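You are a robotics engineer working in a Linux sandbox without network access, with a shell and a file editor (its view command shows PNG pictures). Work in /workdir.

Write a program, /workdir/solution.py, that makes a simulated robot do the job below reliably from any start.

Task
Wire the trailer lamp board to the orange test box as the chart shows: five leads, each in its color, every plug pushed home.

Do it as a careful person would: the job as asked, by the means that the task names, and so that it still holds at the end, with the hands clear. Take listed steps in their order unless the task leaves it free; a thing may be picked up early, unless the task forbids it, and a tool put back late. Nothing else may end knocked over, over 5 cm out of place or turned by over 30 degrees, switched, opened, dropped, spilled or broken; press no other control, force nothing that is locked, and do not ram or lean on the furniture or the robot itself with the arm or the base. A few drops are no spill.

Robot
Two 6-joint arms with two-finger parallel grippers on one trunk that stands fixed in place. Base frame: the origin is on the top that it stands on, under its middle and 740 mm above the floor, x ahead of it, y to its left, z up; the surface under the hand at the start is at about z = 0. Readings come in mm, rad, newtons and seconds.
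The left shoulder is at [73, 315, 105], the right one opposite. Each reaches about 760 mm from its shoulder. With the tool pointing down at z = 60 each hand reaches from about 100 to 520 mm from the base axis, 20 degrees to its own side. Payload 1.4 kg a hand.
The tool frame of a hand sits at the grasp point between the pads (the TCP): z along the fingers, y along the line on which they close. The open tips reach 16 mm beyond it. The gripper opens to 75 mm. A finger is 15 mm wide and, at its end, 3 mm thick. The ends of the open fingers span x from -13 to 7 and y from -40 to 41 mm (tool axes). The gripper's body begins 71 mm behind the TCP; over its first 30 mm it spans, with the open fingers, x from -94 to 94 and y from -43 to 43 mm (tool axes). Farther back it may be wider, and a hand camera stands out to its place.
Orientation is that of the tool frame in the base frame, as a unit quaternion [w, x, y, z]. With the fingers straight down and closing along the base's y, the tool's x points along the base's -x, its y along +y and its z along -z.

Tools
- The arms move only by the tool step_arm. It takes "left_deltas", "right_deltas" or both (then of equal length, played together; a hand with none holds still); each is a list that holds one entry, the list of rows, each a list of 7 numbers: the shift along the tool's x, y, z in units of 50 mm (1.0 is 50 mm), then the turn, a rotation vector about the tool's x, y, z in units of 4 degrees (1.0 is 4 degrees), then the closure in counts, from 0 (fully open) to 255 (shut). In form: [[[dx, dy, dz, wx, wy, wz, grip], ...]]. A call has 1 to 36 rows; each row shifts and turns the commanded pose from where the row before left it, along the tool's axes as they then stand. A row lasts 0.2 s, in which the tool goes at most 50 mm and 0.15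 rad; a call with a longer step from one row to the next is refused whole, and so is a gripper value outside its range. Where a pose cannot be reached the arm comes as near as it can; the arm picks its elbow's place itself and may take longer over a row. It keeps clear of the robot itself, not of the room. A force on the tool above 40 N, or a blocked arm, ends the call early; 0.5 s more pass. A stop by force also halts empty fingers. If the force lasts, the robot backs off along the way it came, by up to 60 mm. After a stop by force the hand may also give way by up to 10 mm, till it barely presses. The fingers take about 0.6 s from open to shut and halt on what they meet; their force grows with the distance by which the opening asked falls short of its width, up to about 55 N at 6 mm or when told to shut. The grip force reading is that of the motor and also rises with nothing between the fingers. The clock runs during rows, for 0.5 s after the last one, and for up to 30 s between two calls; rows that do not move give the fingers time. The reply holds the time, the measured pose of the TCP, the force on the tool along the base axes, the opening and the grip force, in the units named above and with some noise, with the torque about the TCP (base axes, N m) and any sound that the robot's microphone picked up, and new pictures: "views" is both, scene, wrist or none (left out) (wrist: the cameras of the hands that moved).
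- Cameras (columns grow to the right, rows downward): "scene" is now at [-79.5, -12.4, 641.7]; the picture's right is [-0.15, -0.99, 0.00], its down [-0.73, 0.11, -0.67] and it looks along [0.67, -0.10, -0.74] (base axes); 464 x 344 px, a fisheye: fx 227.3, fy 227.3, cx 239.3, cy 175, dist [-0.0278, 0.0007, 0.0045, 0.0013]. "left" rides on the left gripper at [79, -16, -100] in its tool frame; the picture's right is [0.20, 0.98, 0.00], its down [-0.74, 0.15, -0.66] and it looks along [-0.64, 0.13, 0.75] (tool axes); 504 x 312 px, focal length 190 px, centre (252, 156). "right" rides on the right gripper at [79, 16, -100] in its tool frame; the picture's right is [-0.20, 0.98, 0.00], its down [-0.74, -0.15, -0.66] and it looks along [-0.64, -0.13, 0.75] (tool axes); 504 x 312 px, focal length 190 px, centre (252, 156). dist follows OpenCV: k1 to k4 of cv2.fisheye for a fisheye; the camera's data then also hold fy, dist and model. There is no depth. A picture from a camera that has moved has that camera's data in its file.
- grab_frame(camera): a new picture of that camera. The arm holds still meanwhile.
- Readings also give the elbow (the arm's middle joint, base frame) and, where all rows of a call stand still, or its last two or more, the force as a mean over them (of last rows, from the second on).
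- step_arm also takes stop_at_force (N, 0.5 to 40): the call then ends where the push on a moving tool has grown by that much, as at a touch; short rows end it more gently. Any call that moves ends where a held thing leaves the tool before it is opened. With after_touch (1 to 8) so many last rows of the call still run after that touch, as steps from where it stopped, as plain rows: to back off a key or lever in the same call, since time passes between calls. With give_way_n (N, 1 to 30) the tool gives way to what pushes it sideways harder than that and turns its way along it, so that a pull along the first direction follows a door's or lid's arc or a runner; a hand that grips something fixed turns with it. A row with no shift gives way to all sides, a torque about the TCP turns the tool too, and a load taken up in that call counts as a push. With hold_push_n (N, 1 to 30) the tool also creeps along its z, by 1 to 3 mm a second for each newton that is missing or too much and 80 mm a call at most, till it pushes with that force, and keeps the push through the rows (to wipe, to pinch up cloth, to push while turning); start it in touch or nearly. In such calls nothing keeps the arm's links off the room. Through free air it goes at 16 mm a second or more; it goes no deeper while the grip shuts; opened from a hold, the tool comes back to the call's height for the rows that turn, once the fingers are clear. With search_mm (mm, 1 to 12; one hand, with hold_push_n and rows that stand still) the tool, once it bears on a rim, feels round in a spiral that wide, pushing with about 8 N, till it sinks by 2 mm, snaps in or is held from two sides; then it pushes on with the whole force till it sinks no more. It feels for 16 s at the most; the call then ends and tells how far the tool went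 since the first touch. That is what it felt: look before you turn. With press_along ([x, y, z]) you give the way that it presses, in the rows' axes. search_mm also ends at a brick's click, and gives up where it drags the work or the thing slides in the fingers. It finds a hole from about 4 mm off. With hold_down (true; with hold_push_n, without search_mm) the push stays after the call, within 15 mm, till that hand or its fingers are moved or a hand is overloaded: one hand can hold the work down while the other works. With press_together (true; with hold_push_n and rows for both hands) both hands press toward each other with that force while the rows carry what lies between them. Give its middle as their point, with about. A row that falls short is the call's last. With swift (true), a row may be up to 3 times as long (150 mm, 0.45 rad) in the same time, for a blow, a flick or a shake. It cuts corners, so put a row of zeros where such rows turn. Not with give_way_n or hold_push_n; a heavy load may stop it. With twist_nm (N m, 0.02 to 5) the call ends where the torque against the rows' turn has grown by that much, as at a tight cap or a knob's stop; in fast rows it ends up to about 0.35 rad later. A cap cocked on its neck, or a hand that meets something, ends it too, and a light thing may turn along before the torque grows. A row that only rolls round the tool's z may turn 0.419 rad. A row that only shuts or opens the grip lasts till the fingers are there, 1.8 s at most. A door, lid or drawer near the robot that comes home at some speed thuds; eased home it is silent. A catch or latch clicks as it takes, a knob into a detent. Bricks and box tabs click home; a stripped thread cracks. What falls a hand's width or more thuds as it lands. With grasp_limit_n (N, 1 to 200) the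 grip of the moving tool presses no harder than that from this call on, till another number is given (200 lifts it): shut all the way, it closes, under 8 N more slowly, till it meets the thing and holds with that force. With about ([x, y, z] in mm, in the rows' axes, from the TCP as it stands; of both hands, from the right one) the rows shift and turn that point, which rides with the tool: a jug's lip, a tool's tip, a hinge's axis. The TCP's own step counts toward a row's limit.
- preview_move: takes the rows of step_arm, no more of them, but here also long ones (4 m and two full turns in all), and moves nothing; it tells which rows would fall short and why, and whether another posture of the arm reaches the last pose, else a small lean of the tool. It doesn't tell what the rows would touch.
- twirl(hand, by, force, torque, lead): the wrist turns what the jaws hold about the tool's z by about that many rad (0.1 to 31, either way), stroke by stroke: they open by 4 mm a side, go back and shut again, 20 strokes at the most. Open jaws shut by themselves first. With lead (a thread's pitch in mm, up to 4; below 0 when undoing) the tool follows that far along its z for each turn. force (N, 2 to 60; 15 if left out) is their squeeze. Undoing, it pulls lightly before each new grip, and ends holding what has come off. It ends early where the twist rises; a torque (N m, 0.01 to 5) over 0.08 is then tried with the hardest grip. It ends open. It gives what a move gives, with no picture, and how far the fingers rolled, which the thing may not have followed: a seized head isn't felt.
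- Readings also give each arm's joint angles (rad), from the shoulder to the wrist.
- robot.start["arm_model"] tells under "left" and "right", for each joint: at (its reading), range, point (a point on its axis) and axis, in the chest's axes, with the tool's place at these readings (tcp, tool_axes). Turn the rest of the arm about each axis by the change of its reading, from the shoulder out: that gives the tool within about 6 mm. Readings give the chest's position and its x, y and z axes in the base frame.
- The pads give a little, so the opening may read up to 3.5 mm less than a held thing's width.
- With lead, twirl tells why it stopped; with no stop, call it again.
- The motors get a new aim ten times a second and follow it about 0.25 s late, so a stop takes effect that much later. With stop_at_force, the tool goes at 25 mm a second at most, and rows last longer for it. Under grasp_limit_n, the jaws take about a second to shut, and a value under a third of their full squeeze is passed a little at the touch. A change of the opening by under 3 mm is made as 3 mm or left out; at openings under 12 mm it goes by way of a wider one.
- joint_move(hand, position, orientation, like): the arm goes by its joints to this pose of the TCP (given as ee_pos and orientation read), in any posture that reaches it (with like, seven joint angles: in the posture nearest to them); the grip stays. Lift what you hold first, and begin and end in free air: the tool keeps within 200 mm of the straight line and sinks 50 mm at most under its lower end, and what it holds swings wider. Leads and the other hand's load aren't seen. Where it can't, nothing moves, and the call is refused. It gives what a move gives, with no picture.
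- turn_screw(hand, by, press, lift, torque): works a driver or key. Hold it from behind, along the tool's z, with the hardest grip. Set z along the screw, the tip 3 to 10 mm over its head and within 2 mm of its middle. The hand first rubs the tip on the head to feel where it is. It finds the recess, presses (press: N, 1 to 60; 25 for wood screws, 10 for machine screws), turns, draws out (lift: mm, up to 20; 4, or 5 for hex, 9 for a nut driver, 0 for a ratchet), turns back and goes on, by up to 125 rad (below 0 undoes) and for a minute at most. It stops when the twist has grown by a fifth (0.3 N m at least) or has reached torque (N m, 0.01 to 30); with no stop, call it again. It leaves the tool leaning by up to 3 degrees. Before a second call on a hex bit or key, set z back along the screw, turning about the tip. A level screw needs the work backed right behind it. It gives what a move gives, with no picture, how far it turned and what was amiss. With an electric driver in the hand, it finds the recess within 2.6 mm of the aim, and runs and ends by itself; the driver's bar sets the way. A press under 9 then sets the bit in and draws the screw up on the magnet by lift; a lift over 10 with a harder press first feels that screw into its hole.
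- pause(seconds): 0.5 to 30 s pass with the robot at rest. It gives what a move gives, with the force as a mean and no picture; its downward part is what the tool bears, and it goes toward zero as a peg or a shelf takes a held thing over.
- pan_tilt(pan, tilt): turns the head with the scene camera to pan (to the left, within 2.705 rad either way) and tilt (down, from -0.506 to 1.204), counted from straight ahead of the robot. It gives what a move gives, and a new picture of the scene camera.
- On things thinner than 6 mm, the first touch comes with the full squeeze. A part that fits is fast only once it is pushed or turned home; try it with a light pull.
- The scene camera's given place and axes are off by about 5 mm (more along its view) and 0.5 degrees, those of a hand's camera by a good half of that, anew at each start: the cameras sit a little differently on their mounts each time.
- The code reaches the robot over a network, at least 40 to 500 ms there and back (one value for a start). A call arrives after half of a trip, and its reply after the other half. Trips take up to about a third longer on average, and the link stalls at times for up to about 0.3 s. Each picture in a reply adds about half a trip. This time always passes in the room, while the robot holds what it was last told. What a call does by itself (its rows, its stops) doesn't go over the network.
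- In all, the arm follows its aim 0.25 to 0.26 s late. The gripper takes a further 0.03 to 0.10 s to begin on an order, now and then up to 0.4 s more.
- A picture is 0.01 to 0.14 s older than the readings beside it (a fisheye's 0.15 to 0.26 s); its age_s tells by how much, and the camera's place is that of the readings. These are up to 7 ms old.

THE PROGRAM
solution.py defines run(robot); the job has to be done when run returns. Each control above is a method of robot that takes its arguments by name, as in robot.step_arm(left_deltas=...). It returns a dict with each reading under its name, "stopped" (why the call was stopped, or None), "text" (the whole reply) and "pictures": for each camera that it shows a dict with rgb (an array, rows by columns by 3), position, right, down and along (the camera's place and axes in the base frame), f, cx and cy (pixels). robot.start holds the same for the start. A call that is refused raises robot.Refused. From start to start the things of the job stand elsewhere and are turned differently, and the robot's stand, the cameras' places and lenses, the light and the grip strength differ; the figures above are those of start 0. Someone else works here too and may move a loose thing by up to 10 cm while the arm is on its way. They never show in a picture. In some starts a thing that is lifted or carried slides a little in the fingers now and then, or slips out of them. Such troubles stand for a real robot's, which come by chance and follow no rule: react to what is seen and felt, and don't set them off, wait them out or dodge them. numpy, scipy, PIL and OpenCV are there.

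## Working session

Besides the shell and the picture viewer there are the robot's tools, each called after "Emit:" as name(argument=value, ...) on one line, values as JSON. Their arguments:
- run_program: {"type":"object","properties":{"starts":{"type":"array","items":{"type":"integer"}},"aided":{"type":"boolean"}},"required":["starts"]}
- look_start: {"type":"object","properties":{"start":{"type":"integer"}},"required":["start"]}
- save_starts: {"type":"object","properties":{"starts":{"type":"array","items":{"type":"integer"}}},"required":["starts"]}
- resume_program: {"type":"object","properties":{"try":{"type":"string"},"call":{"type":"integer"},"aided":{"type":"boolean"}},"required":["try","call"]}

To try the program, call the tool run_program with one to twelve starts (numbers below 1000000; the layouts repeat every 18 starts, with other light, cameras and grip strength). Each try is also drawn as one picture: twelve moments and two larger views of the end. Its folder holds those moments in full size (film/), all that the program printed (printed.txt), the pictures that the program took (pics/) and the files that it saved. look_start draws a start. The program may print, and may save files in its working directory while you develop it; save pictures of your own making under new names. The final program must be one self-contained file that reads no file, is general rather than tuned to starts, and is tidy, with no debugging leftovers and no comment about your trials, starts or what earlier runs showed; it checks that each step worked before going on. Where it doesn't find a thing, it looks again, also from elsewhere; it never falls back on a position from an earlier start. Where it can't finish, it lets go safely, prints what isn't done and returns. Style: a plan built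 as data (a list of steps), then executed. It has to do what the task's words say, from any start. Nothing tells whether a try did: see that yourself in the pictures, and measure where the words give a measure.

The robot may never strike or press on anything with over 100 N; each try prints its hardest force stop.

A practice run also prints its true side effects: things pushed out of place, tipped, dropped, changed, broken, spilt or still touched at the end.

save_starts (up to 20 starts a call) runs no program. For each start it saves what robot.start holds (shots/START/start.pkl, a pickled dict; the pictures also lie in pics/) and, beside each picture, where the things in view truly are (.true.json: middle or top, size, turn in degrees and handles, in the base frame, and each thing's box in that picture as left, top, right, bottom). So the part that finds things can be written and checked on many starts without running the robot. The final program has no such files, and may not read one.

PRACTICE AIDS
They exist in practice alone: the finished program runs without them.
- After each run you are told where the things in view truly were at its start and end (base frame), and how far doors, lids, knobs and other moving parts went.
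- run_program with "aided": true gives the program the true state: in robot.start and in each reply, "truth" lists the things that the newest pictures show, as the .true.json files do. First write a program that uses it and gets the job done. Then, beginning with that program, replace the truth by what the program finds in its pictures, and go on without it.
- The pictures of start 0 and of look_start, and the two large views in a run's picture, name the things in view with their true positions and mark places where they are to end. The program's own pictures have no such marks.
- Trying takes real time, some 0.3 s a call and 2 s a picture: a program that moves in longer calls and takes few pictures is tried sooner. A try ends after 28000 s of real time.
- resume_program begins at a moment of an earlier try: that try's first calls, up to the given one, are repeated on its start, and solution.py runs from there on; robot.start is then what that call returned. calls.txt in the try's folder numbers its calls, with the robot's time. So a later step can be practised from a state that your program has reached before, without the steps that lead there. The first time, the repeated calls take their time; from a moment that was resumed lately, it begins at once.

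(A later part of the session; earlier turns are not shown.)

Emit:
run_program(starts=[18,19,20,21,22,23,24,26,27,28,31,34], aided=true)

```text
start 18: the program ran to its end; ended at 2197 s after 985 calls; force stops 0; side effects: none; picture: runs/027_start18/film.png
truly, at the start (base frame, mm): white test lead middle [333.0, 497.0, 2.0]; white bullet plug middle [206.0, 479.0, 7.0], turned 106.0 degrees; white bullet plug middle [215.0, 448.0, 7.0], turned 106.0 degrees; brown test lead middle [335.0, -290.0, 6.0]; brown bullet plug middle [213.0, -320.0, 7.0], turned 109.0 degrees; brown bullet plug middle [223.0, -350.0, 7.0], turned 109.0 degrees; yellow test lead middle [420.0, 562.0, 2.0]; yellow bullet plug middle [293.0, 551.0, 7.0], turned 101.0 degrees; yellow bullet plug middle [299.0, 521.0, 7.0], turned 109.0 degrees; green test lead middle [486.0, -372.0, 2.0]; green bullet plug middle [382.0, -298.0, 7.0], turned 62.0 degrees; green bullet plug middle [367.0, -326.0, 6.0], turned 62.0 degrees; blue test lead middle [537.0, 323.0, 2.0]; trailer lamp board middle [368.0, 38.0, 46.0], turned -89.0 degrees; wiring chart middle [545.0, 32.0, 133.0], turned -90.0 degrees; five way test box middle [220.0, 40.0, 24.0], turned -90.0 degrees
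truly, at the end (base frame, mm): white test lead middle [256.0, 58.0, 75.0]; white bullet plug middle [232.0, 140.0, 60.0], turned -117.0 degrees; white bullet plug middle [350.0, 38.0, 51.0], turned -141.0 degrees; brown test lead middle [325.0, 67.0, 69.0]; brown bullet plug middle [232.0, 90.0, 60.0], turned 134.0 degrees; yellow test lead middle [288.0, 136.0, 81.0]; yellow bullet plug middle [232.0, 40.0, 60.0], turned -46.0 degrees; yellow bullet plug middle [347.0, 188.0, 51.0], turned -173.0 degrees; green test lead middle [342.0, -74.0, 67.0]; green bullet plug middle [232.0, -10.0, 60.0], turned 80.0 degrees; green bullet plug middle [352.0, -112.0, 51.0], turned 62.0 degrees; blue test lead middle [331.0, 6.0, 73.0]; blue bullet plug middle [232.0, -60.0, 60.0], turned -33.0 degrees; blue bullet plug middle [348.0, 108.0, 51.0], turned -130.0 degrees; five way test box middle [220.0, 40.0, 24.0], turned -90.0 degrees
take_other_end: the right hand missed the brown plug
hand_over: the brown plug has turned in the right hand
All five leads are wired.

start 19: the program ran to its end; ended at 2509 s after 1050 calls; force stops 0; side effects: none; picture: runs/027_start19/film.png
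truly, at the start (base frame, mm): white test lead middle [458.0, 668.0, 4.0]; white bullet plug middle [332.0, 703.0, 6.0], turned 80.0 degrees; white bullet plug middle [333.0, 668.0, 6.0], turned 81.0 degrees; brown test lead middle [631.0, -245.0, 2.0]; brown bullet plug middle [504.0, -253.0, 7.0], turned 86.0 degrees; yellow test lead middle [495.0, 654.0, 5.0]; yellow bullet plug middle [369.0, 632.0, 6.0], turned 105.0 degrees; yellow bullet plug middle [379.0, 603.0, 6.0], turned 104.0 degrees; green test lead middle [449.0, -296.0, 2.0]; green bullet plug middle [324.0, -330.0, 7.0], turned 125.0 degrees; green bullet plug middle [342.0, -356.0, 7.0], turned 125.0 degrees; blue test lead middle [586.0, 607.0, 2.0]; blue bullet plug middle [470.0, 552.0, 7.0], turned 123.0 degrees; trailer lamp board middle [415.0, 142.0, 46.0], turned -89.0 degrees
truly, at the end (base frame, mm): white test lead middle [308.0, 154.0, 69.0]; brown test lead middle [377.0, 170.0, 63.0]; yellow test lead middle [462.0, 0.0, 65.0]; green test lead middle [365.0, 3.0, 70.0]; blue test lead middle [329.0, 126.0, 77.0]; blue bullet plug middle [395.0, 211.0, 51.0], turned -144.0 degrees; five way test box middle [270.0, 140.0, 24.0], turned -90.0 degrees; trailer lamp board middle [415.0, 142.0, 46.0], turned -89.0 degrees
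hand_over: the brown plug has turned in the right hand
take_lead: no yellow plug is seen where it can be taken
take_lead: no yellow plug is seen where it can be taken
take_lead: no yellow plug is seen where it can be taken
take_lead: no yellow plug is seen where it can be taken
take_lead: the right hand missed the yellow plug
take_lead: the right arm was stopped: stopped in row 3 (right hand): the held thing left the tool; the commanded pose is now the measured one
take_lead: the right hand missed the yellow plug
take_lead: the right hand missed the yellow plug
take_lead: no yellow plug is seen where it can be taken
take_lead: no yellow plug is seen where it can be taken
Not done: the yellow plug in LEFT of the test box; the yellow plug in LEFT of the lamp board

start 20: the program ran to its end; ended at 2081 s after 854 calls; force stops 1, the hardest at 40 N; side effects: none; picture: runs/027_start20/film.png
truly, at the start (base frame, mm): white test lead middle [404.0, 593.0, 2.0]; brown test lead middle [454.0, -202.0, 2.0]; brown bullet plug middle [337.0, -151.0, 7.0], turned 73.0 degrees; brown bullet plug middle [328.0, -181.0, 6.0], turned 73.0 degrees; yellow test lead middle [486.0, 670.0, 2.0]; green test lead middle [403.0, -335.0, 2.0]; green bullet plug middle [282.0, -293.0, 7.0], turned 78.0 degrees; green bullet plug middle [276.0, -324.0, 6.0], turned 78.0 degrees; blue test lead middle [510.0, 419.0, 2.0]; blue bullet plug middle [401.0, 487.0, 7.0], turned 65.0 degrees; blue bullet plug middle [388.0, 458.0, 7.0], turned 65.0 degrees; trailer lamp board middle [410.0, 140.0, 46.0], turned -90.0 degrees; five way test box middle [257.0, 140.0, 24.0], turned -90.0 degrees; wiring chart middle [610.0, 138.0, 133.0], turned -90.0 degrees
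truly, at the end (base frame, mm): white test lead middle [315.0, 127.0, 79.0]; white bullet plug middle [392.0, 140.0, 51.0], turned 88.0 degrees; brown test lead middle [380.0, 151.0, 60.0]; brown bullet plug middle [392.0, 70.0, 51.0], turned 4.0 degrees; yellow test lead middle [287.0, 217.0, 82.0]; yellow bullet plug middle [392.0, 290.0, 51.0], turned -96.0 degrees; green test lead middle [337.0, 6.0, 48.0]; green bullet plug middle [392.0, -10.0, 51.0], turned 6.0 degrees; blue test lead middle [370.0, 97.0, 64.0]; blue bullet plug middle [392.0, 210.0, 51.0], turned -98.0 degrees; five way test box middle [257.0, 140.0, 24.0], turned -90.0 degrees; trailer lamp board middle [410.0, 140.0, 46.0], turned -90.0 degrees
All five leads are wired.

start 21: the program ran to its end; ended at 2642 s after 1111 calls; force stops 0; side effects: none; picture: runs/027_start21/film.png
truly, at the start (base frame, mm): white test lead middle [407.0, 621.0, 2.0]; white bullet plug middle [288.0, 574.0, 6.0], turned 119.0 degrees; white bullet plug middle [304.0, 546.0, 7.0], turned 119.0 degrees; brown test lead middle [608.0, -166.0, 2.0]; brown bullet plug middle [506.0, -242.0, 7.0], turned 119.0 degrees; yellow test lead middle [478.0, 419.0, 2.0]; yellow bullet plug middle [368.0, 483.0, 7.0], turned 67.0 degrees; yellow bullet plug middle [355.0, 454.0, 7.0], turned 67.0 degrees; green test lead middle [579.0, -403.0, -17.0]; green bullet plug middle [482.0, -328.0, 7.0], turned 57.0 degrees; green bullet plug middle [464.0, -356.0, 7.0], turned 57.0 degrees; blue test lead middle [507.0, 522.0, 2.0]; blue bullet plug middle [386.0, 563.0, 7.0], turned 78.0 degrees; trailer lamp board middle [410.0, 140.0, 46.0], turned -90.0 degrees
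truly, at the end (base frame, mm): white test lead middle [323.0, 144.0, 87.0]; white bullet plug middle [392.0, 140.0, 51.0], turned -48.0 degrees; white bullet plug middle [276.0, 244.0, 60.0], turned -48.0 degrees; brown test lead middle [379.0, 166.0, 66.0]; brown bullet plug middle [277.0, 194.0, 60.0], turned 90.0 degrees; brown bullet plug middle [392.0, 70.0, 51.0], turned 27.0 degrees; yellow test lead middle [336.0, 209.0, 85.0]; yellow bullet plug middle [277.0, 145.0, 60.0], turned -50.0 degrees; yellow bullet plug middle [392.0, 290.0, 51.0], turned 41.0 degrees; green test lead middle [333.0, 7.0, 53.0]; green bullet plug middle [392.0, -10.0, 51.0], turned 3.0 degrees; green bullet plug middle [278.0, 95.0, 60.0], turned -173.0 degrees; blue test lead middle [375.0, 101.0, 72.0]; blue bullet plug middle [278.0, 45.0, 60.0], turned -18.0 degrees; blue bullet plug middle [392.0, 210.0, 51.0], turned -124.0 degrees; five way test box middle [265.0, 144.0, 24.0], turned -89.0 degrees
hand_over: the brown plug has turned in the right hand
take_other_end: the right hand missed the yellow plug
take_other_end: the right hand missed the yellow plug
take_other_end: the right hand missed the yellow plug
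take_other_end: the right hand missed the yellow plug
take_lead: the right hand missed the yellow plug
All five leads are wired.

start 22: the program ran to its end; ended at 2174 s after 941 calls; force stops 0; side effects: none; picture: runs/027_start22/film.png
truly, at the start (base frame, mm): white test lead middle [383.0, 563.0, 5.0]; white bullet plug middle [257.0, 571.0, 7.0], turned 99.0 degrees; white bullet plug middle [262.0, 539.0, 7.0], turned 99.0 degrees; brown test lead middle [433.0, -321.0, 2.0]; brown bullet plug middle [320.0, -262.0, 7.0], turned 70.0 degrees; brown bullet plug middle [309.0, -292.0, 6.0], turned 70.0 degrees; yellow test lead middle [496.0, 588.0, 2.0]; yellow bullet plug middle [368.0, 583.0, 7.0], turned 100.0 degrees; green test lead middle [558.0, -238.0, 2.0]; green bullet plug middle [430.0, -231.0, 7.0], turned 94.0 degrees; green bullet plug middle [433.0, -263.0, 7.0], turned 94.0 degrees; blue test lead middle [580.0, 450.0, 2.0]; blue bullet plug middle [471.0, 383.0, 7.0], turned 114.0 degrees; wiring chart middle [581.0, 54.0, 133.0], turned -90.0 degrees; trailer lamp board middle [410.0, 90.0, 46.0], turned -90.0 degrees; five way test box middle [270.0, 90.0, 24.0], turned -90.0 degrees
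truly, at the end (base frame, mm): white test lead middle [351.0, 104.0, 73.0]; white bullet plug middle [392.0, 90.0, 51.0], turned 140.0 degrees; brown test lead middle [381.0, 113.0, 66.0]; brown bullet plug middle [392.0, 20.0, 51.0], turned -112.0 degrees; brown bullet plug middle [282.0, 140.0, 60.0], turned 96.0 degrees; yellow test lead middle [350.0, 124.0, 86.0]; yellow bullet plug middle [282.0, 90.0, 60.0], turned -20.0 degrees; yellow bullet plug middle [392.0, 240.0, 51.0], turned -88.0 degrees; green test lead middle [363.0, -5.0, 73.0]; green bullet plug middle [282.0, 40.0, 60.0], turned 123.0 degrees; green bullet plug middle [392.0, -60.0, 52.0], turned 112.0 degrees; blue test lead middle [391.0, 53.0, 82.0]; blue bullet plug middle [282.0, -10.0, 60.0], turned 22.0 degrees; blue bullet plug middle [392.0, 160.0, 51.0], turned 53.0 degrees; five way test box middle [270.0, 90.0, 24.0], turned -90.0 degrees; trailer lamp board middle [410.0, 90.0, 46.0], turned -90.0 degrees
hand_over: the green plug has turned in the right hand
hand_over: the left arm was stopped: stopped in row 19 (right hand): the held thing left the tool; the commanded pose is now the measured one
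All five leads are wired.

start 23: the program ran to its end; ended at 2002 s after 829 calls; force stops 0; side effects: none; picture: runs/027_start23/film.png
truly, at the start (base frame, mm): white test lead middle [310.0, 738.0, 2.0]; brown test lead middle [519.0, -140.0, 2.0]; brown bullet plug middle [405.0, -81.0, 6.0], turned 70.0 degrees; brown bullet plug middle [394.0, -111.0, 7.0], turned 70.0 degrees; yellow test lead middle [382.0, 603.0, 5.0]; green test lead middle [407.0, -41.0, 2.0]; green bullet plug middle [289.0, -89.0, 7.0], turned 119.0 degrees; green bullet plug middle [304.0, -117.0, 7.0], turned 119.0 degrees; blue test lead middle [498.0, 719.0, 2.0]; blue bullet plug middle [408.0, 629.0, 7.0], turned 128.0 degrees; trailer lamp board middle [360.0, 240.0, 46.0], turned -90.0 degrees; wiring chart middle [540.0, 264.0, 133.0], turned -88.0 degrees; five way test box middle [220.0, 240.0, 24.0], turned -90.0 degrees; clevis end middle [681.0, -601.0, 203.0], turned -54.0 degrees
truly, at the end (base frame, mm): white test lead middle [330.0, 304.0, 60.0]; white bullet plug middle [342.0, 240.0, 51.0], turned 117.0 degrees; white bullet plug middle [232.0, 340.0, 60.0], turned 41.0 degrees; brown test lead middle [262.0, 169.0, 68.0]; brown bullet plug middle [342.0, 170.0, 51.0], turned -47.0 degrees; brown bullet plug middle [232.0, 290.0, 60.0], turned -17.0 degrees; yellow test lead middle [327.0, 278.0, 68.0]; yellow bullet plug middle [342.0, 390.0, 51.0], turned -54.0 degrees; yellow bullet plug middle [232.0, 240.0, 60.0], turned -179.0 degrees; green test lead middle [334.0, 120.0, 67.0]; green bullet plug middle [342.0, 90.0, 51.0], turned 165.0 degrees; green bullet plug middle [232.0, 190.0, 60.0], turned 120.0 degrees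; blue test lead middle [331.0, 202.0, 82.0]; blue bullet plug middle [342.0, 310.0, 51.0], turned -94.0 degrees; blue bullet plug middle [232.0, 140.0, 60.0], turned 77.0 degrees; five way test box middle [220.0, 240.0, 24.0], turned -90.0 degrees
All five leads are wired.

start 24: the program ran to its end; ended at 2020 s after 876 calls; force stops 0; side effects: none; picture: runs/027_start24/film.png
truly, at the start (base frame, mm): white test lead middle [381.0, 650.0, 3.0]; brown test lead middle [509.0, -203.0, 2.0]; brown bullet plug middle [390.0, -155.0, 7.0], turned 75.0 degrees; brown bullet plug middle [382.0, -186.0, 6.0], turned 75.0 degrees; yellow test lead middle [377.0, 601.0, 4.0]; green test lead middle [453.0, -285.0, 2.0]; green bullet plug middle [337.0, -231.0, 6.0], turned 72.0 degrees; green bullet plug middle [327.0, -261.0, 6.0], turned 72.0 degrees; blue test lead middle [579.0, 517.0, 2.0]; blue bullet plug middle [467.0, 456.0, 7.0], turned 126.0 degrees; blue bullet plug middle [485.0, 430.0, 7.0], turned 126.0 degrees; trailer lamp board middle [415.0, 131.0, 46.0], turned -91.0 degrees; five way test box middle [270.0, 140.0, 24.0], turned -90.0 degrees; wiring chart middle [612.0, 158.0, 133.0], turned -89.0 degrees
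truly, at the end (base frame, mm): white test lead middle [284.0, 146.0, 70.0]; white bullet plug middle [397.0, 131.0, 51.0], turned -70.0 degrees; white bullet plug middle [282.0, 240.0, 60.0], turned 4.0 degrees; brown test lead middle [386.0, 141.0, 65.0]; brown bullet plug middle [282.0, 190.0, 60.0], turned 135.0 degrees; brown bullet plug middle [395.0, 61.0, 51.0], turned 64.0 degrees; yellow test lead middle [371.0, 174.0, 63.0]; yellow bullet plug middle [400.0, 281.0, 51.0], turned -79.0 degrees; yellow bullet plug middle [282.0, 140.0, 60.0], turned 17.0 degrees; green test lead middle [376.0, 53.0, 74.0]; green bullet plug middle [282.0, 90.0, 60.0], turned 127.0 degrees; green bullet plug middle [394.0, -19.0, 51.0], turned -56.0 degrees; blue test lead middle [383.0, 88.0, 75.0]; blue bullet plug middle [282.0, 40.0, 60.0], turned 153.0 degrees; blue bullet plug middle [398.0, 201.0, 53.0], turned -134.0 degrees; five way test box middle [270.0, 140.0, 24.0], turned -90.0 degrees
All five leads are wired.

start 26: the program ran to its end; ended at 3475 s after 1312 calls; force stops 2, the hardest at 40 N; side effects: none; picture: runs/027_start26/film.png
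truly, at the start (base frame, mm): white test lead middle [558.0, 712.0, 2.0]; white bullet plug middle [431.0, 708.0, 7.0], turned 99.0 degrees; white bullet plug middle [436.0, 676.0, 6.0], turned 99.0 degrees; brown test lead middle [376.0, -87.0, 2.0]; brown bullet plug middle [252.0, -121.0, 7.0], turned 112.0 degrees; brown bullet plug middle [265.0, -150.0, 6.0], turned 112.0 degrees; yellow test lead middle [409.0, 522.0, 2.0]; yellow bullet plug middle [299.0, 583.0, 7.0], turned 62.0 degrees; yellow bullet plug middle [284.0, 554.0, 7.0], turned 62.0 degrees; green test lead middle [514.0, -409.0, -9.0]; green bullet plug middle [403.0, -351.0, 6.0], turned 67.0 degrees; green bullet plug middle [390.0, -380.0, 7.0], turned 67.0 degrees; blue test lead middle [541.0, 429.0, 2.0]; trailer lamp board middle [410.0, 140.0, 46.0], turned -90.0 degrees
truly, at the end (base frame, mm): white test lead middle [351.0, 152.0, 77.0]; white bullet plug middle [402.0, 139.0, 52.0], turned -129.0 degrees; white bullet plug middle [282.0, 240.0, 60.0], turned -32.0 degrees; brown test lead middle [324.0, 92.0, 53.0]; brown bullet plug middle [405.0, 69.0, 51.0], turned -102.0 degrees; brown bullet plug middle [282.0, 190.0, 60.0], turned -106.0 degrees; yellow test lead middle [348.0, 187.0, 79.0]; yellow bullet plug middle [395.0, 288.0, 51.0], turned -28.0 degrees; yellow bullet plug middle [282.0, 140.0, 60.0], turned 3.0 degrees; green test lead middle [375.0, 4.0, 62.0]; green bullet plug middle [409.0, -11.0, 51.0], turned -118.0 degrees; green bullet plug middle [283.0, 90.0, 60.0], turned -177.0 degrees; blue test lead middle [396.0, 108.0, 75.0]; blue bullet plug middle [399.0, 208.0, 51.0], turned 94.0 degrees; blue bullet plug middle [282.0, 40.0, 61.0], turned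 45.0 degrees; five way test box middle [270.0, 140.0, 24.0], turned -90.0 degrees
hand_over: the left hand can't take the brown plug over
hand_over: the left hand can't take the brown plug over
hand_over: the brown plug has turned in the right hand
take_other_end: the right hand missed the brown plug
insert: the blue plug doesn't go home in the lamp board
insert: the blue plug doesn't go home in the lamp board
take_lead: the left arm was stopped: stopped in row 5 (left hand): the force on the tool passed its limit at 40 N (the readings are from after the stop); the commanded pose is now the measured one
All five leads are wired.

start 27: the program ran to its end; ended at 2952 s after 1123 calls; force stops 2, the hardest at 40 N; side effects: none; picture: runs/027_start27/film.png
truly, at the start (base frame, mm): white test lead middle [399.0, 651.0, 2.0]; white bullet plug middle [305.0, 608.0, 7.0], turned 84.0 degrees; brown test lead middle [629.0, -215.0, 2.0]; brown bullet plug middle [507.0, -251.0, 6.0], turned 99.0 degrees; yellow test lead middle [524.0, 613.0, 2.0]; yellow bullet plug middle [397.0, 627.0, 7.0], turned 91.0 degrees; yellow bullet plug middle [397.0, 595.0, 6.0], turned 91.0 degrees; green test lead middle [443.0, -316.0, 2.0]; green bullet plug middle [322.0, -362.0, 7.0], turned 124.0 degrees; green bullet plug middle [340.0, -389.0, 6.0], turned 124.0 degrees; blue test lead middle [473.0, 423.0, 2.0]; blue bullet plug middle [357.0, 476.0, 7.0], turned 73.0 degrees; blue bullet plug middle [347.0, 446.0, 7.0], turned 73.0 degrees; trailer lamp board middle [419.0, 141.0, 46.0], turned -91.0 degrees; wiring chart middle [600.0, 109.0, 133.0], turned -89.0 degrees
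truly, at the end (base frame, mm): white test lead middle [344.0, 153.0, 68.0]; white bullet plug middle [282.0, 240.0, 60.0], turned -154.0 degrees; brown test lead middle [379.0, 140.0, 72.0]; brown bullet plug middle [282.0, 190.0, 60.0], turned 123.0 degrees; yellow test lead middle [373.0, 180.0, 77.0]; yellow bullet plug middle [403.0, 291.0, 51.0], turned -95.0 degrees; green test lead middle [333.0, -14.0, 55.0]; blue test lead middle [375.0, 108.0, 73.0]; blue bullet plug middle [402.0, 212.0, 51.0], turned -129.0 degrees; five way test box middle [270.0, 140.0, 24.0], turned -90.0 degrees; trailer lamp board middle [419.0, 141.0, 46.0], turned -91.0 degrees
insert: the white plug doesn't go home in the test box
insert: the white plug doesn't go home in the test box
take_other_end: the right arm was stopped: out of reach
take_other_end: the right hand missed the white plug
All five leads are wired.

start 28: the program ran to its end; ended at 2471 s after 924 calls; force stops 1, the hardest at 40 N; side effects: none; picture: runs/027_start28/film.png
truly, at the start (base frame, mm): white test lead middle [432.0, 800.0, 2.0]; brown test lead middle [522.0, -44.0, 2.0]; brown bullet plug middle [404.0, -93.0, 7.0], turned 120.0 degrees; brown bullet plug middle [420.0, -121.0, 7.0], turned 120.0 degrees; yellow test lead middle [504.0, 705.0, 2.0]; yellow bullet plug middle [377.0, 721.0, 7.0], turned 90.0 degrees; yellow bullet plug middle [377.0, 689.0, 7.0], turned 90.0 degrees; green test lead middle [400.0, -259.0, 2.0]; green bullet plug middle [286.0, -201.0, 7.0], turned 70.0 degrees; green bullet plug middle [275.0, -231.0, 6.0], turned 70.0 degrees; blue test lead middle [471.0, 602.0, 2.0]; blue bullet plug middle [346.0, 630.0, 7.0], turned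 84.0 degrees; blue bullet plug middle [343.0, 598.0, 7.0], turned 84.0 degrees; five way test box middle [270.0, 240.0, 24.0], turned -90.0 degrees
truly, at the end (base frame, mm): white test lead middle [296.0, 255.0, 71.0]; white bullet plug middle [282.0, 340.0, 60.0], turned -32.0 degrees; white bullet plug middle [400.0, 237.0, 51.0], turned -111.0 degrees; brown test lead middle [390.0, 244.0, 63.0]; brown bullet plug middle [282.0, 290.0, 60.0], turned 142.0 degrees; brown bullet plug middle [396.0, 167.0, 51.0], turned 96.0 degrees; yellow test lead middle [356.0, 262.0, 97.0]; yellow bullet plug middle [282.0, 240.0, 61.0], turned 7.0 degrees; yellow bullet plug middle [407.0, 387.0, 51.0], turned 113.0 degrees; green test lead middle [339.0, 92.0, 55.0]; green bullet plug middle [282.0, 190.0, 60.0], turned -12.0 degrees; green bullet plug middle [392.0, 88.0, 51.0], turned 152.0 degrees; blue test lead middle [367.0, 243.0, 77.0]; blue bullet plug middle [403.0, 307.0, 51.0], turned 143.0 degrees; blue bullet plug middle [282.0, 140.0, 60.0], turned 83.0 degrees; five way test box middle [270.0, 240.0, 24.0], turned -90.0 degrees
take_other_end: the right hand missed the blue plug
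take_other_end: the right hand missed the blue plug
take_other_end: the right hand missed the blue plug
All five leads are wired.

start 31: the program ran to its end; ended at 2239 s after 942 calls; force stops 0; side effects: none; picture: runs/027_start31/film.png
truly, at the start (base frame, mm): white test lead middle [390.0, 592.0, 2.0]; white bullet plug middle [274.0, 538.0, 7.0], turned 122.0 degrees; white bullet plug middle [291.0, 511.0, 6.0], turned 122.0 degrees; brown test lead middle [469.0, -277.0, 6.0]; brown bullet plug middle [348.0, -289.0, 8.0], turned -96.0 degrees; brown bullet plug middle [344.0, -309.0, 7.0], turned -70.0 degrees; yellow test lead middle [591.0, 488.0, 2.0]; yellow bullet plug middle [491.0, 570.0, 7.0], turned 61.0 degrees; yellow bullet plug middle [476.0, 540.0, 6.0], turned 60.0 degrees; green test lead middle [509.0, -278.0, 4.0]; green bullet plug middle [397.0, -217.0, 6.0], turned 69.0 degrees; green bullet plug middle [386.0, -246.0, 6.0], turned 72.0 degrees; blue test lead middle [594.0, 532.0, 5.0]; trailer lamp board middle [410.0, 90.0, 46.0], turned -90.0 degrees; wiring chart middle [592.0, 55.0, 133.0], turned -92.0 degrees; five way test box middle [270.0, 90.0, 24.0], turned -90.0 degrees
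truly, at the end (base frame, mm): white test lead middle [358.0, 117.0, 63.0]; white bullet plug middle [392.0, 90.0, 51.0], turned -76.0 degrees; white bullet plug middle [282.0, 190.0, 60.0], turned 34.0 degrees; brown test lead middle [382.0, 101.0, 65.0]; brown bullet plug middle [392.0, 20.0, 51.0], turned -115.0 degrees; brown bullet plug middle [282.0, 140.0, 60.0], turned -54.0 degrees; yellow test lead middle [347.0, 127.0, 59.0]; yellow bullet plug middle [392.0, 240.0, 51.0], turned -112.0 degrees; yellow bullet plug middle [282.0, 90.0, 60.0], turned 43.0 degrees; green test lead middle [379.0, -49.0, 66.0]; green bullet plug middle [282.0, 40.0, 60.0], turned 159.0 degrees; green bullet plug middle [392.0, -60.0, 53.0], turned -2.0 degrees; blue test lead middle [328.0, 74.0, 74.0]; blue bullet plug middle [392.0, 160.0, 53.0], turned -154.0 degrees; blue bullet plug middle [282.0, -10.0, 60.0], turned 38.0 degrees; five way test box middle [270.0, 90.0, 24.0], turned -90.0 degrees
take_other_end: no yellow plug is seen where it can be taken
insert: the blue plug doesn't go home in the lamp board
All five leads are wired.

start 34: the program ran to its end; ended at 2830 s after 1152 calls; force stops 1, the hardest at 40 N; side effects: none; picture: runs/027_start34/film.png
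truly, at the start (base frame, mm): white test lead middle [388.0, 790.0, 2.0]; white bullet plug middle [275.0, 731.0, 7.0], turned 125.0 degrees; white bullet plug middle [293.0, 705.0, 7.0], turned 125.0 degrees; brown test lead middle [562.0, -188.0, 3.0]; brown bullet plug middle [464.0, -106.0, 7.0], turned 57.0 degrees; brown bullet plug middle [446.0, -134.0, 7.0], turned 57.0 degrees; yellow test lead middle [592.0, 573.0, 2.0]; yellow bullet plug middle [467.0, 602.0, 7.0], turned 85.0 degrees; yellow bullet plug middle [464.0, 570.0, 7.0], turned 85.0 degrees; green test lead middle [406.0, -176.0, 2.0]; green bullet plug middle [278.0, -178.0, 7.0], turned 98.0 degrees; green bullet plug middle [283.0, -210.0, 7.0], turned 98.0 degrees; blue test lead middle [365.0, 608.0, 2.0]; blue bullet plug middle [240.0, 596.0, 7.0], turned 97.0 degrees; blue bullet plug middle [244.0, 565.0, 7.0], turned 97.0 degrees; trailer lamp board middle [410.0, 240.0, 46.0], turned -90.0 degrees
truly, at the end (base frame, mm): white test lead middle [322.0, 238.0, 75.0]; white bullet plug middle [282.0, 340.0, 60.0], turned -41.0 degrees; white bullet plug middle [392.0, 240.0, 51.0], turned -84.0 degrees; brown test lead middle [375.0, 251.0, 61.0]; brown bullet plug middle [392.0, 170.0, 51.0], turned -116.0 degrees; brown bullet plug middle [282.0, 290.0, 60.0], turned 84.0 degrees; yellow test lead middle [365.0, 307.0, 71.0]; yellow bullet plug middle [282.0, 240.0, 60.0], turned -23.0 degrees; yellow bullet plug middle [392.0, 390.0, 51.0], turned -64.0 degrees; green test lead middle [353.0, 134.0, 63.0]; green bullet plug middle [392.0, 90.0, 51.0], turned 94.0 degrees; blue test lead middle [380.0, 212.0, 79.0]; blue bullet plug middle [392.0, 310.0, 51.0], turned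 -27.0 degrees; five way test box middle [270.0, 240.0, 24.0], turned -90.0 degrees; trailer lamp board middle [410.0, 240.0, 46.0], turned -90.0 degrees; wiring chart middle [592.0, 206.0, 133.0], turned -90.0 degrees
take_other_end: the right hand missed the green plug
hand_over: the green plug has turned in the right hand
insert: the green plug doesn't go home in the lamp board
insert: the green plug doesn't go home in the lamp board
take_loose_end: no green plug is seen where it can be taken
take_lead: something holds the left hand back
All five leads are wired.
```

```bash
cd /workdir; ls; ls dev src; wc -l src/*.py solution.py; ls -d */ | head -50
```

```text
__pycache__
dev
mk.sh
old
pics
runs
shots
solution.py
src
start0
truth.py
dev:
a0.py
base.py
body.py
cal1.py
cal2.py
cal3.py
cal4.py
cal5.py
det.py
det2.py
det3.py
det4.py
det5.py
e1.py
e2.py
e3.py
e4.py
e5.py
e6.py
ed.py
f1.py
f2.py
g1.py
g2.py
g3.py
g4.py
g5.py
g6.py
g7.py
g8.py
g9.py
hdr.py
ins.py
ins2.py
ins3.py
ins4.py
kin.py
lay.py
lay2.py
lib.py
mont.py
nn.py
notes.py
o.sh
pe.py
pk.py
pz.py
st.py
t1.py
t2.py
t3.py
t4.py
t5.py
t6.py
t7.py
t8.py
t9.py
tab.py
tab2.py
tr.py
tw.py

src:
a_kin.py
b_pic.py
c_plug.py
d_hand.py
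e_bench.py
f_grasp.py
g_work.py
h_run.py
   141 src/a_kin.py
    88 src/b_pic.py
   143 src/c_plug.py
   156 src/d_hand.py
   365 src/e_bench.py
   207 src/f_grasp.py
   466 src/g_work.py
    72 src/h_run.py
  1689 solution.py
  3327 total
__pycache__/
dev/
old/
pics/
runs/
shots/
src/
start0/
```

```bash
cd /workdir; cat src/a_kin.py src/b_pic.py
```

```text
from contextlib import suppress
from itertools import permutations, product

import cv2
import numpy as np
from scipy.optimize import least_squares, linear_sum_assignment
from scipy.spatial import ConvexHull
from scipy.spatial.transform import Rotation

rad, inv = np.radians, np.linalg.inv
UP = np.array([0.0, 0.0, 1.0])
RANDOM = np.random.default_rng(0)


class Trouble(Exception):
    """A step did not work out."""


# ---------------------------------------------------------------- geometry

def unit(v):
    v = np.asarray(v, float)
    return v / size(v)[..., None]


def pose(position=(0, 0, 0), turn=(0, 0, 0)):
    """A 4x4 pose, or a stack of them, from positions and rotation vectors."""
    position, turn = np.broadcast_arrays(np.asarray(position, float), np.asarray(turn, float))
    T = np.zeros(position.shape[:-1] + (4, 4))
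    T[..., :3, :3] = Rotation.from_rotvec(turn.reshape(-1, 3).copy()).as_matrix().reshape(position.shape + (3,))
    T[..., :3, 3] = position
    T[..., 3, 3] = 1
    return T


def about(axis, angle):
    """A turn about the x (0), y (1) or z (2) axis."""
    return pose(turn=np.multiply.outer(angle, np.eye(3)[axis]))


def frame(position, x, y, z):
    return pose(position, Rotation.from_matrix(np.stack([x, y, z], -1)).as_rotvec())


def turn_of(T):
    return Rotation.from_matrix(T[..., :3, :3]).as_rotvec()


def apply(T, points):
    """Points given in the frame T, in the frame that T is given in."""
    points = np.asarray(points, float)
    moved = np.atleast_2d(points) @ np.swapaxes(T[..., :3, :3], -1, -2) + T[..., None, :3, 3]
    return moved if points.ndim > 1 else moved[..., 0, :]


def size(v):
    return np.linalg.norm(v, axis=-1)


def short(value, need):
    return np.maximum(need - value, 0)


def raised(T, height):
    return pose([0, 0, height]) @ T


def backed(T, distance):
    return T @ pose([0, 0, -distance])


def box_distance(points, low, high):
    beyond = np.maximum(np.asarray(low) - points, points - np.asarray(high))
    return size(np.maximum(beyond, 0)) + np.minimum(beyond.max(-1), 0)


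def maximise(score, guess, spread, rounds=10, count=300):
    """Cross-entropy search; score takes a stack of candidates."""
    best, mean, shape = np.array(guess, float), np.array(guess, float), np.diag(np.square(spread))
    for _ in range(rounds):
        tries = np.vstack([best, RANDOM.multivariate_normal(mean, shape, count)])
        scores = score(tries)
        elite = tries[np.argsort(-scores)[:count // 10]]
        best, shape, mean = elite[0], 0.15 * shape + np.cov(elite.T), elite.mean(0)
    return best, scores.max()


class Chain:
    """Closed-form kinematics of one arm: a yaw, three pitches, a wrist yaw and a roll."""

    JOINTS = [0, 1, 3, 4, 5, 6]

    def __init__(self, start, side):
        model, chest = start["arm_model"][side], np.array(start["chest position"])
        self.at = np.array(model["at"])[self.JOINTS]
        self.limits = np.array(model["range"])[self.JOINTS]
        self.points = np.array(model["point"])[self.JOINTS] + chest
        self.axes = unit(np.array(model["axis"])[self.JOINTS])
        self.rest = frame(model["tcp"] + chest, *model["tool_axes"])
        self.base = self.points[0] * [1, 1, 0]
        wrist = self.points[5] + self.axes[5] * ((self.points[4] - self.points[5]) @ self.axes[5])
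        self.wrist = apply(inv(self.rest), wrist)
        outward = np.cross(self.axes[1], UP)
        plane = (np.vstack([self.points[1:4], wrist]) - self.base) @ np.array([UP, outward]).T @ [1, 1j]
        self.shoulder, self.links = plane[0], np.abs(np.diff(plane))
        angles = self._angles(self.rest)[0]
        self.sense = np.sign(np.diag(self._angles(self.forward(self.at + 0.01 * np.eye(6)))[0] - angles))
        self.zero = self.at - self.sense * angles

    def shifts(self, q):
        """How each link has moved from its place in the arm model."""
        T, links = np.eye(4), []
        for angle, point, axis in zip(np.moveaxis(q - self.at, -1, 0), self.points, self.axes):
            T = T @ pose(point, np.multiply.outer(angle, axis)) @ pose(-point)
            links.append(T)
        return links

    def forward(self, q):
        return self.shifts(q)[-1] @ self.rest

    def _angles(self, T):
        wrist = apply(T, self.wrist) - self.base
        heading = np.arctan2(wrist[..., 1], wrist[..., 0])
        local = about(2, -heading) @ T
        pitch = np.pi - np.arctan2(local[..., 0, 2], -local[..., 2, 2])
        local = about(1, np.pi - pitch) @ local
        swing = np.arcsin(np.clip(local[..., 1, 2], -1, 1))
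        roll = np.arctan2(-local[..., 0, 1], -local[..., 0, 0])
        upper, fore, hand = self.links
        span = wrist[..., 2] + 1j * np.hypot(wrist[..., 0], wrist[..., 1]) - self.shoulder - hand * np.exp(1j * pitch)
        cosine = (np.abs(span) ** 2 - upper ** 2 - fore ** 2) / (2 * upper * fore)
        elbow = np.arccos(np.clip(cosine, -1, 1))
        lift = np.angle(span / (upper + fore * np.exp(1j * elbow)))
        return np.stack([-heading, lift, elbow, pitch - lift - elbow, swing, roll], -1), np.abs(cosine) < 1

    def inverse(self, T, offsets):
        """Joint readings for a tool pose, and their least distance from a limit (below 0: out of reach)."""
        angles, reached = self._angles(T)
        q = self.zero + self.sense * angles - offsets
        room = np.minimum(q - self.limits[:, 0], self.limits[:, 1] - q).min(-1)
        return q, np.where(reached, np.minimum(room, angles[..., 2] - 0.2), -1.0)

# ---------------------------------------------------------------- pictures

class Picture:
    """A hand camera's picture, with the joint readings and the camera's pose."""

    def __init__(self, data, camera, q=None):
        self.rgb, self.camera, self.q = data["rgb"], camera, q
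        self.f, self.centre = data["f"], np.array([data["cx"], data["cy"]])

    def project(self, points, camera=None):
        local = apply(inv(self.camera if camera is None else camera), points)
        return local[..., :2] / np.maximum(local[..., 2:], 1) * self.f + self.centre

    def on_level(self, pixels, height):
        """Where the lines of sight through these pixels meet a level plane."""
        rays = np.insert((pixels - self.centre) / self.f, 2, 1, -1) @ self.camera[:3, :3].T
        eye = self.camera[:3, 3]
        return eye + rays * (height - eye[2]) / np.minimum(rays[..., 2:], -1e-3)

    def holds(self, pixels, margin=2):
        return np.all((pixels > margin) & (pixels < 2 * self.centre - margin), -1)


def sample(image, pixels):
    """The image's values at an array of places, given as rows by columns by two."""
    return cv2.remap(image.astype(np.float32, copy=False), (pixels - 0.5).astype(np.float32), None, cv2.INTER_CUBIC,
                     borderMode=cv2.BORDER_REPLICATE)


def level_grid(height, low, high, step):
    x, y = np.meshgrid(np.arange(low[0], high[0], step), np.arange(low[1], high[1], step), indexing="ij")
    return np.stack([x, y, np.full(x.shape, height)], -1).astype(float)


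def find_rings(picture, height, low, high):
    """Centres of the white rings round empty sockets, on a level plane between two corners."""
    step, half = 0.75, 15
    grid = level_grid(height, low, high, step)
    pixels = picture.project(grid)
    grey = sample(picture.rgb.min(2), pixels)
    radius = step * np.hypot(*np.mgrid[-half:half + 1, -half:half + 1])
    ring = cv2.GaussianBlur(((radius > 2.2) & (radius < 7.6)).astype(np.float32), (0, 0), 1.3)
    match = np.pad(cv2.matchTemplate(grey, ring, cv2.TM_CCOEFF_NORMED), half)
    contrast = cv2.filter2D(grey, -1, (ring - ring.mean()) / ring.var() / ring.size)
    peaks = (match == cv2.dilate(match, np.ones((15, 15)))) & (match > 0.78) & (contrast > 50) & picture.holds(pixels, 10)
    rings = []
    for i, j in np.argwhere(peaks):
        lines = np.array([match[i - 1:i + 2, j], match[i, j - 1:j + 2]])
        rings.append(grid[i, j] + step * np.r_[(lines @ [1, 0, -1]) / (lines @ [2, -4, 2]), 0])
    return np.reshape(rings, (-1, 3))


def fit_ring(picture, centre):
    """A ring's centre near a guess and at its height, by the outer edge alone, and the share of that edge that shows."""
    angles = rad(np.arange(0, 360, 10))
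    rim, grey = np.c_[np.cos(angles), np.sin(angles), 0 * angles], picture.rgb.min(2).astype(np.float32)

    def edge(shifts):
        inner, outer = [sample(grey, picture.project(centre + shifts[:, None] * [1, 1, 0] + radius * rim)) for radius in (6.6, 8.5)]
        return inner - outer

    shift, _ = maximise(lambda shifts: np.sqrt(np.maximum(edge(shifts), 0)).mean(1), np.zeros(3), [3, 3, 1], rounds=9)
    return centre + shift * [1, 1, 0], np.mean(edge(shift[None]) > 30)


FINGER_OUTLINE = np.array([[7.3, 6.0, -5.7], [6.1, 2.7, 14.8], [6.1, 0.3, 15.1], [-5.7, 0.0, 15.3], [-18.7, 0.0, -0.7]])


def place_by_fingers(pictures, mount, opening):
    """The camera's pose on the hand, from the dark outline that the open fingers have in all pictures."""
    grey = np.percentile([p.rgb.max(2) for p in pictures], 75, axis=0).astype(np.float32)
    steps = np.linspace(0, 4, 41)
    outline = np.stack([np.interp(steps, range(5), column) for column in FINGER_OUTLINE.T], -1) + [0, opening / 2, 0]

    def contrast(shifts):
        total = -size(shifts) ** 2 / 50
        for side in (1, -1):
            pixels = pictures[0].project(outline * [1, side, 1], pose(shifts) @ mount)
            outward = side * unit(np.gradient(pixels, axis=1))[..., ::-1] * [-1, 1]
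            total = total + np.mean([sample(grey, pixels + reach * outward) - sample(grey, pixels - reach * outward)
                                     for reach in (0.6, 1.5)], (0, 2))
        return total

    shift, score = maximise(contrast, np.zeros(3), [4, 4, 4], rounds=12, count=500)
    if score < 40:
        raise Trouble("the fingers don't stand out in the pictures")
    return pose(shift) @ mount
```

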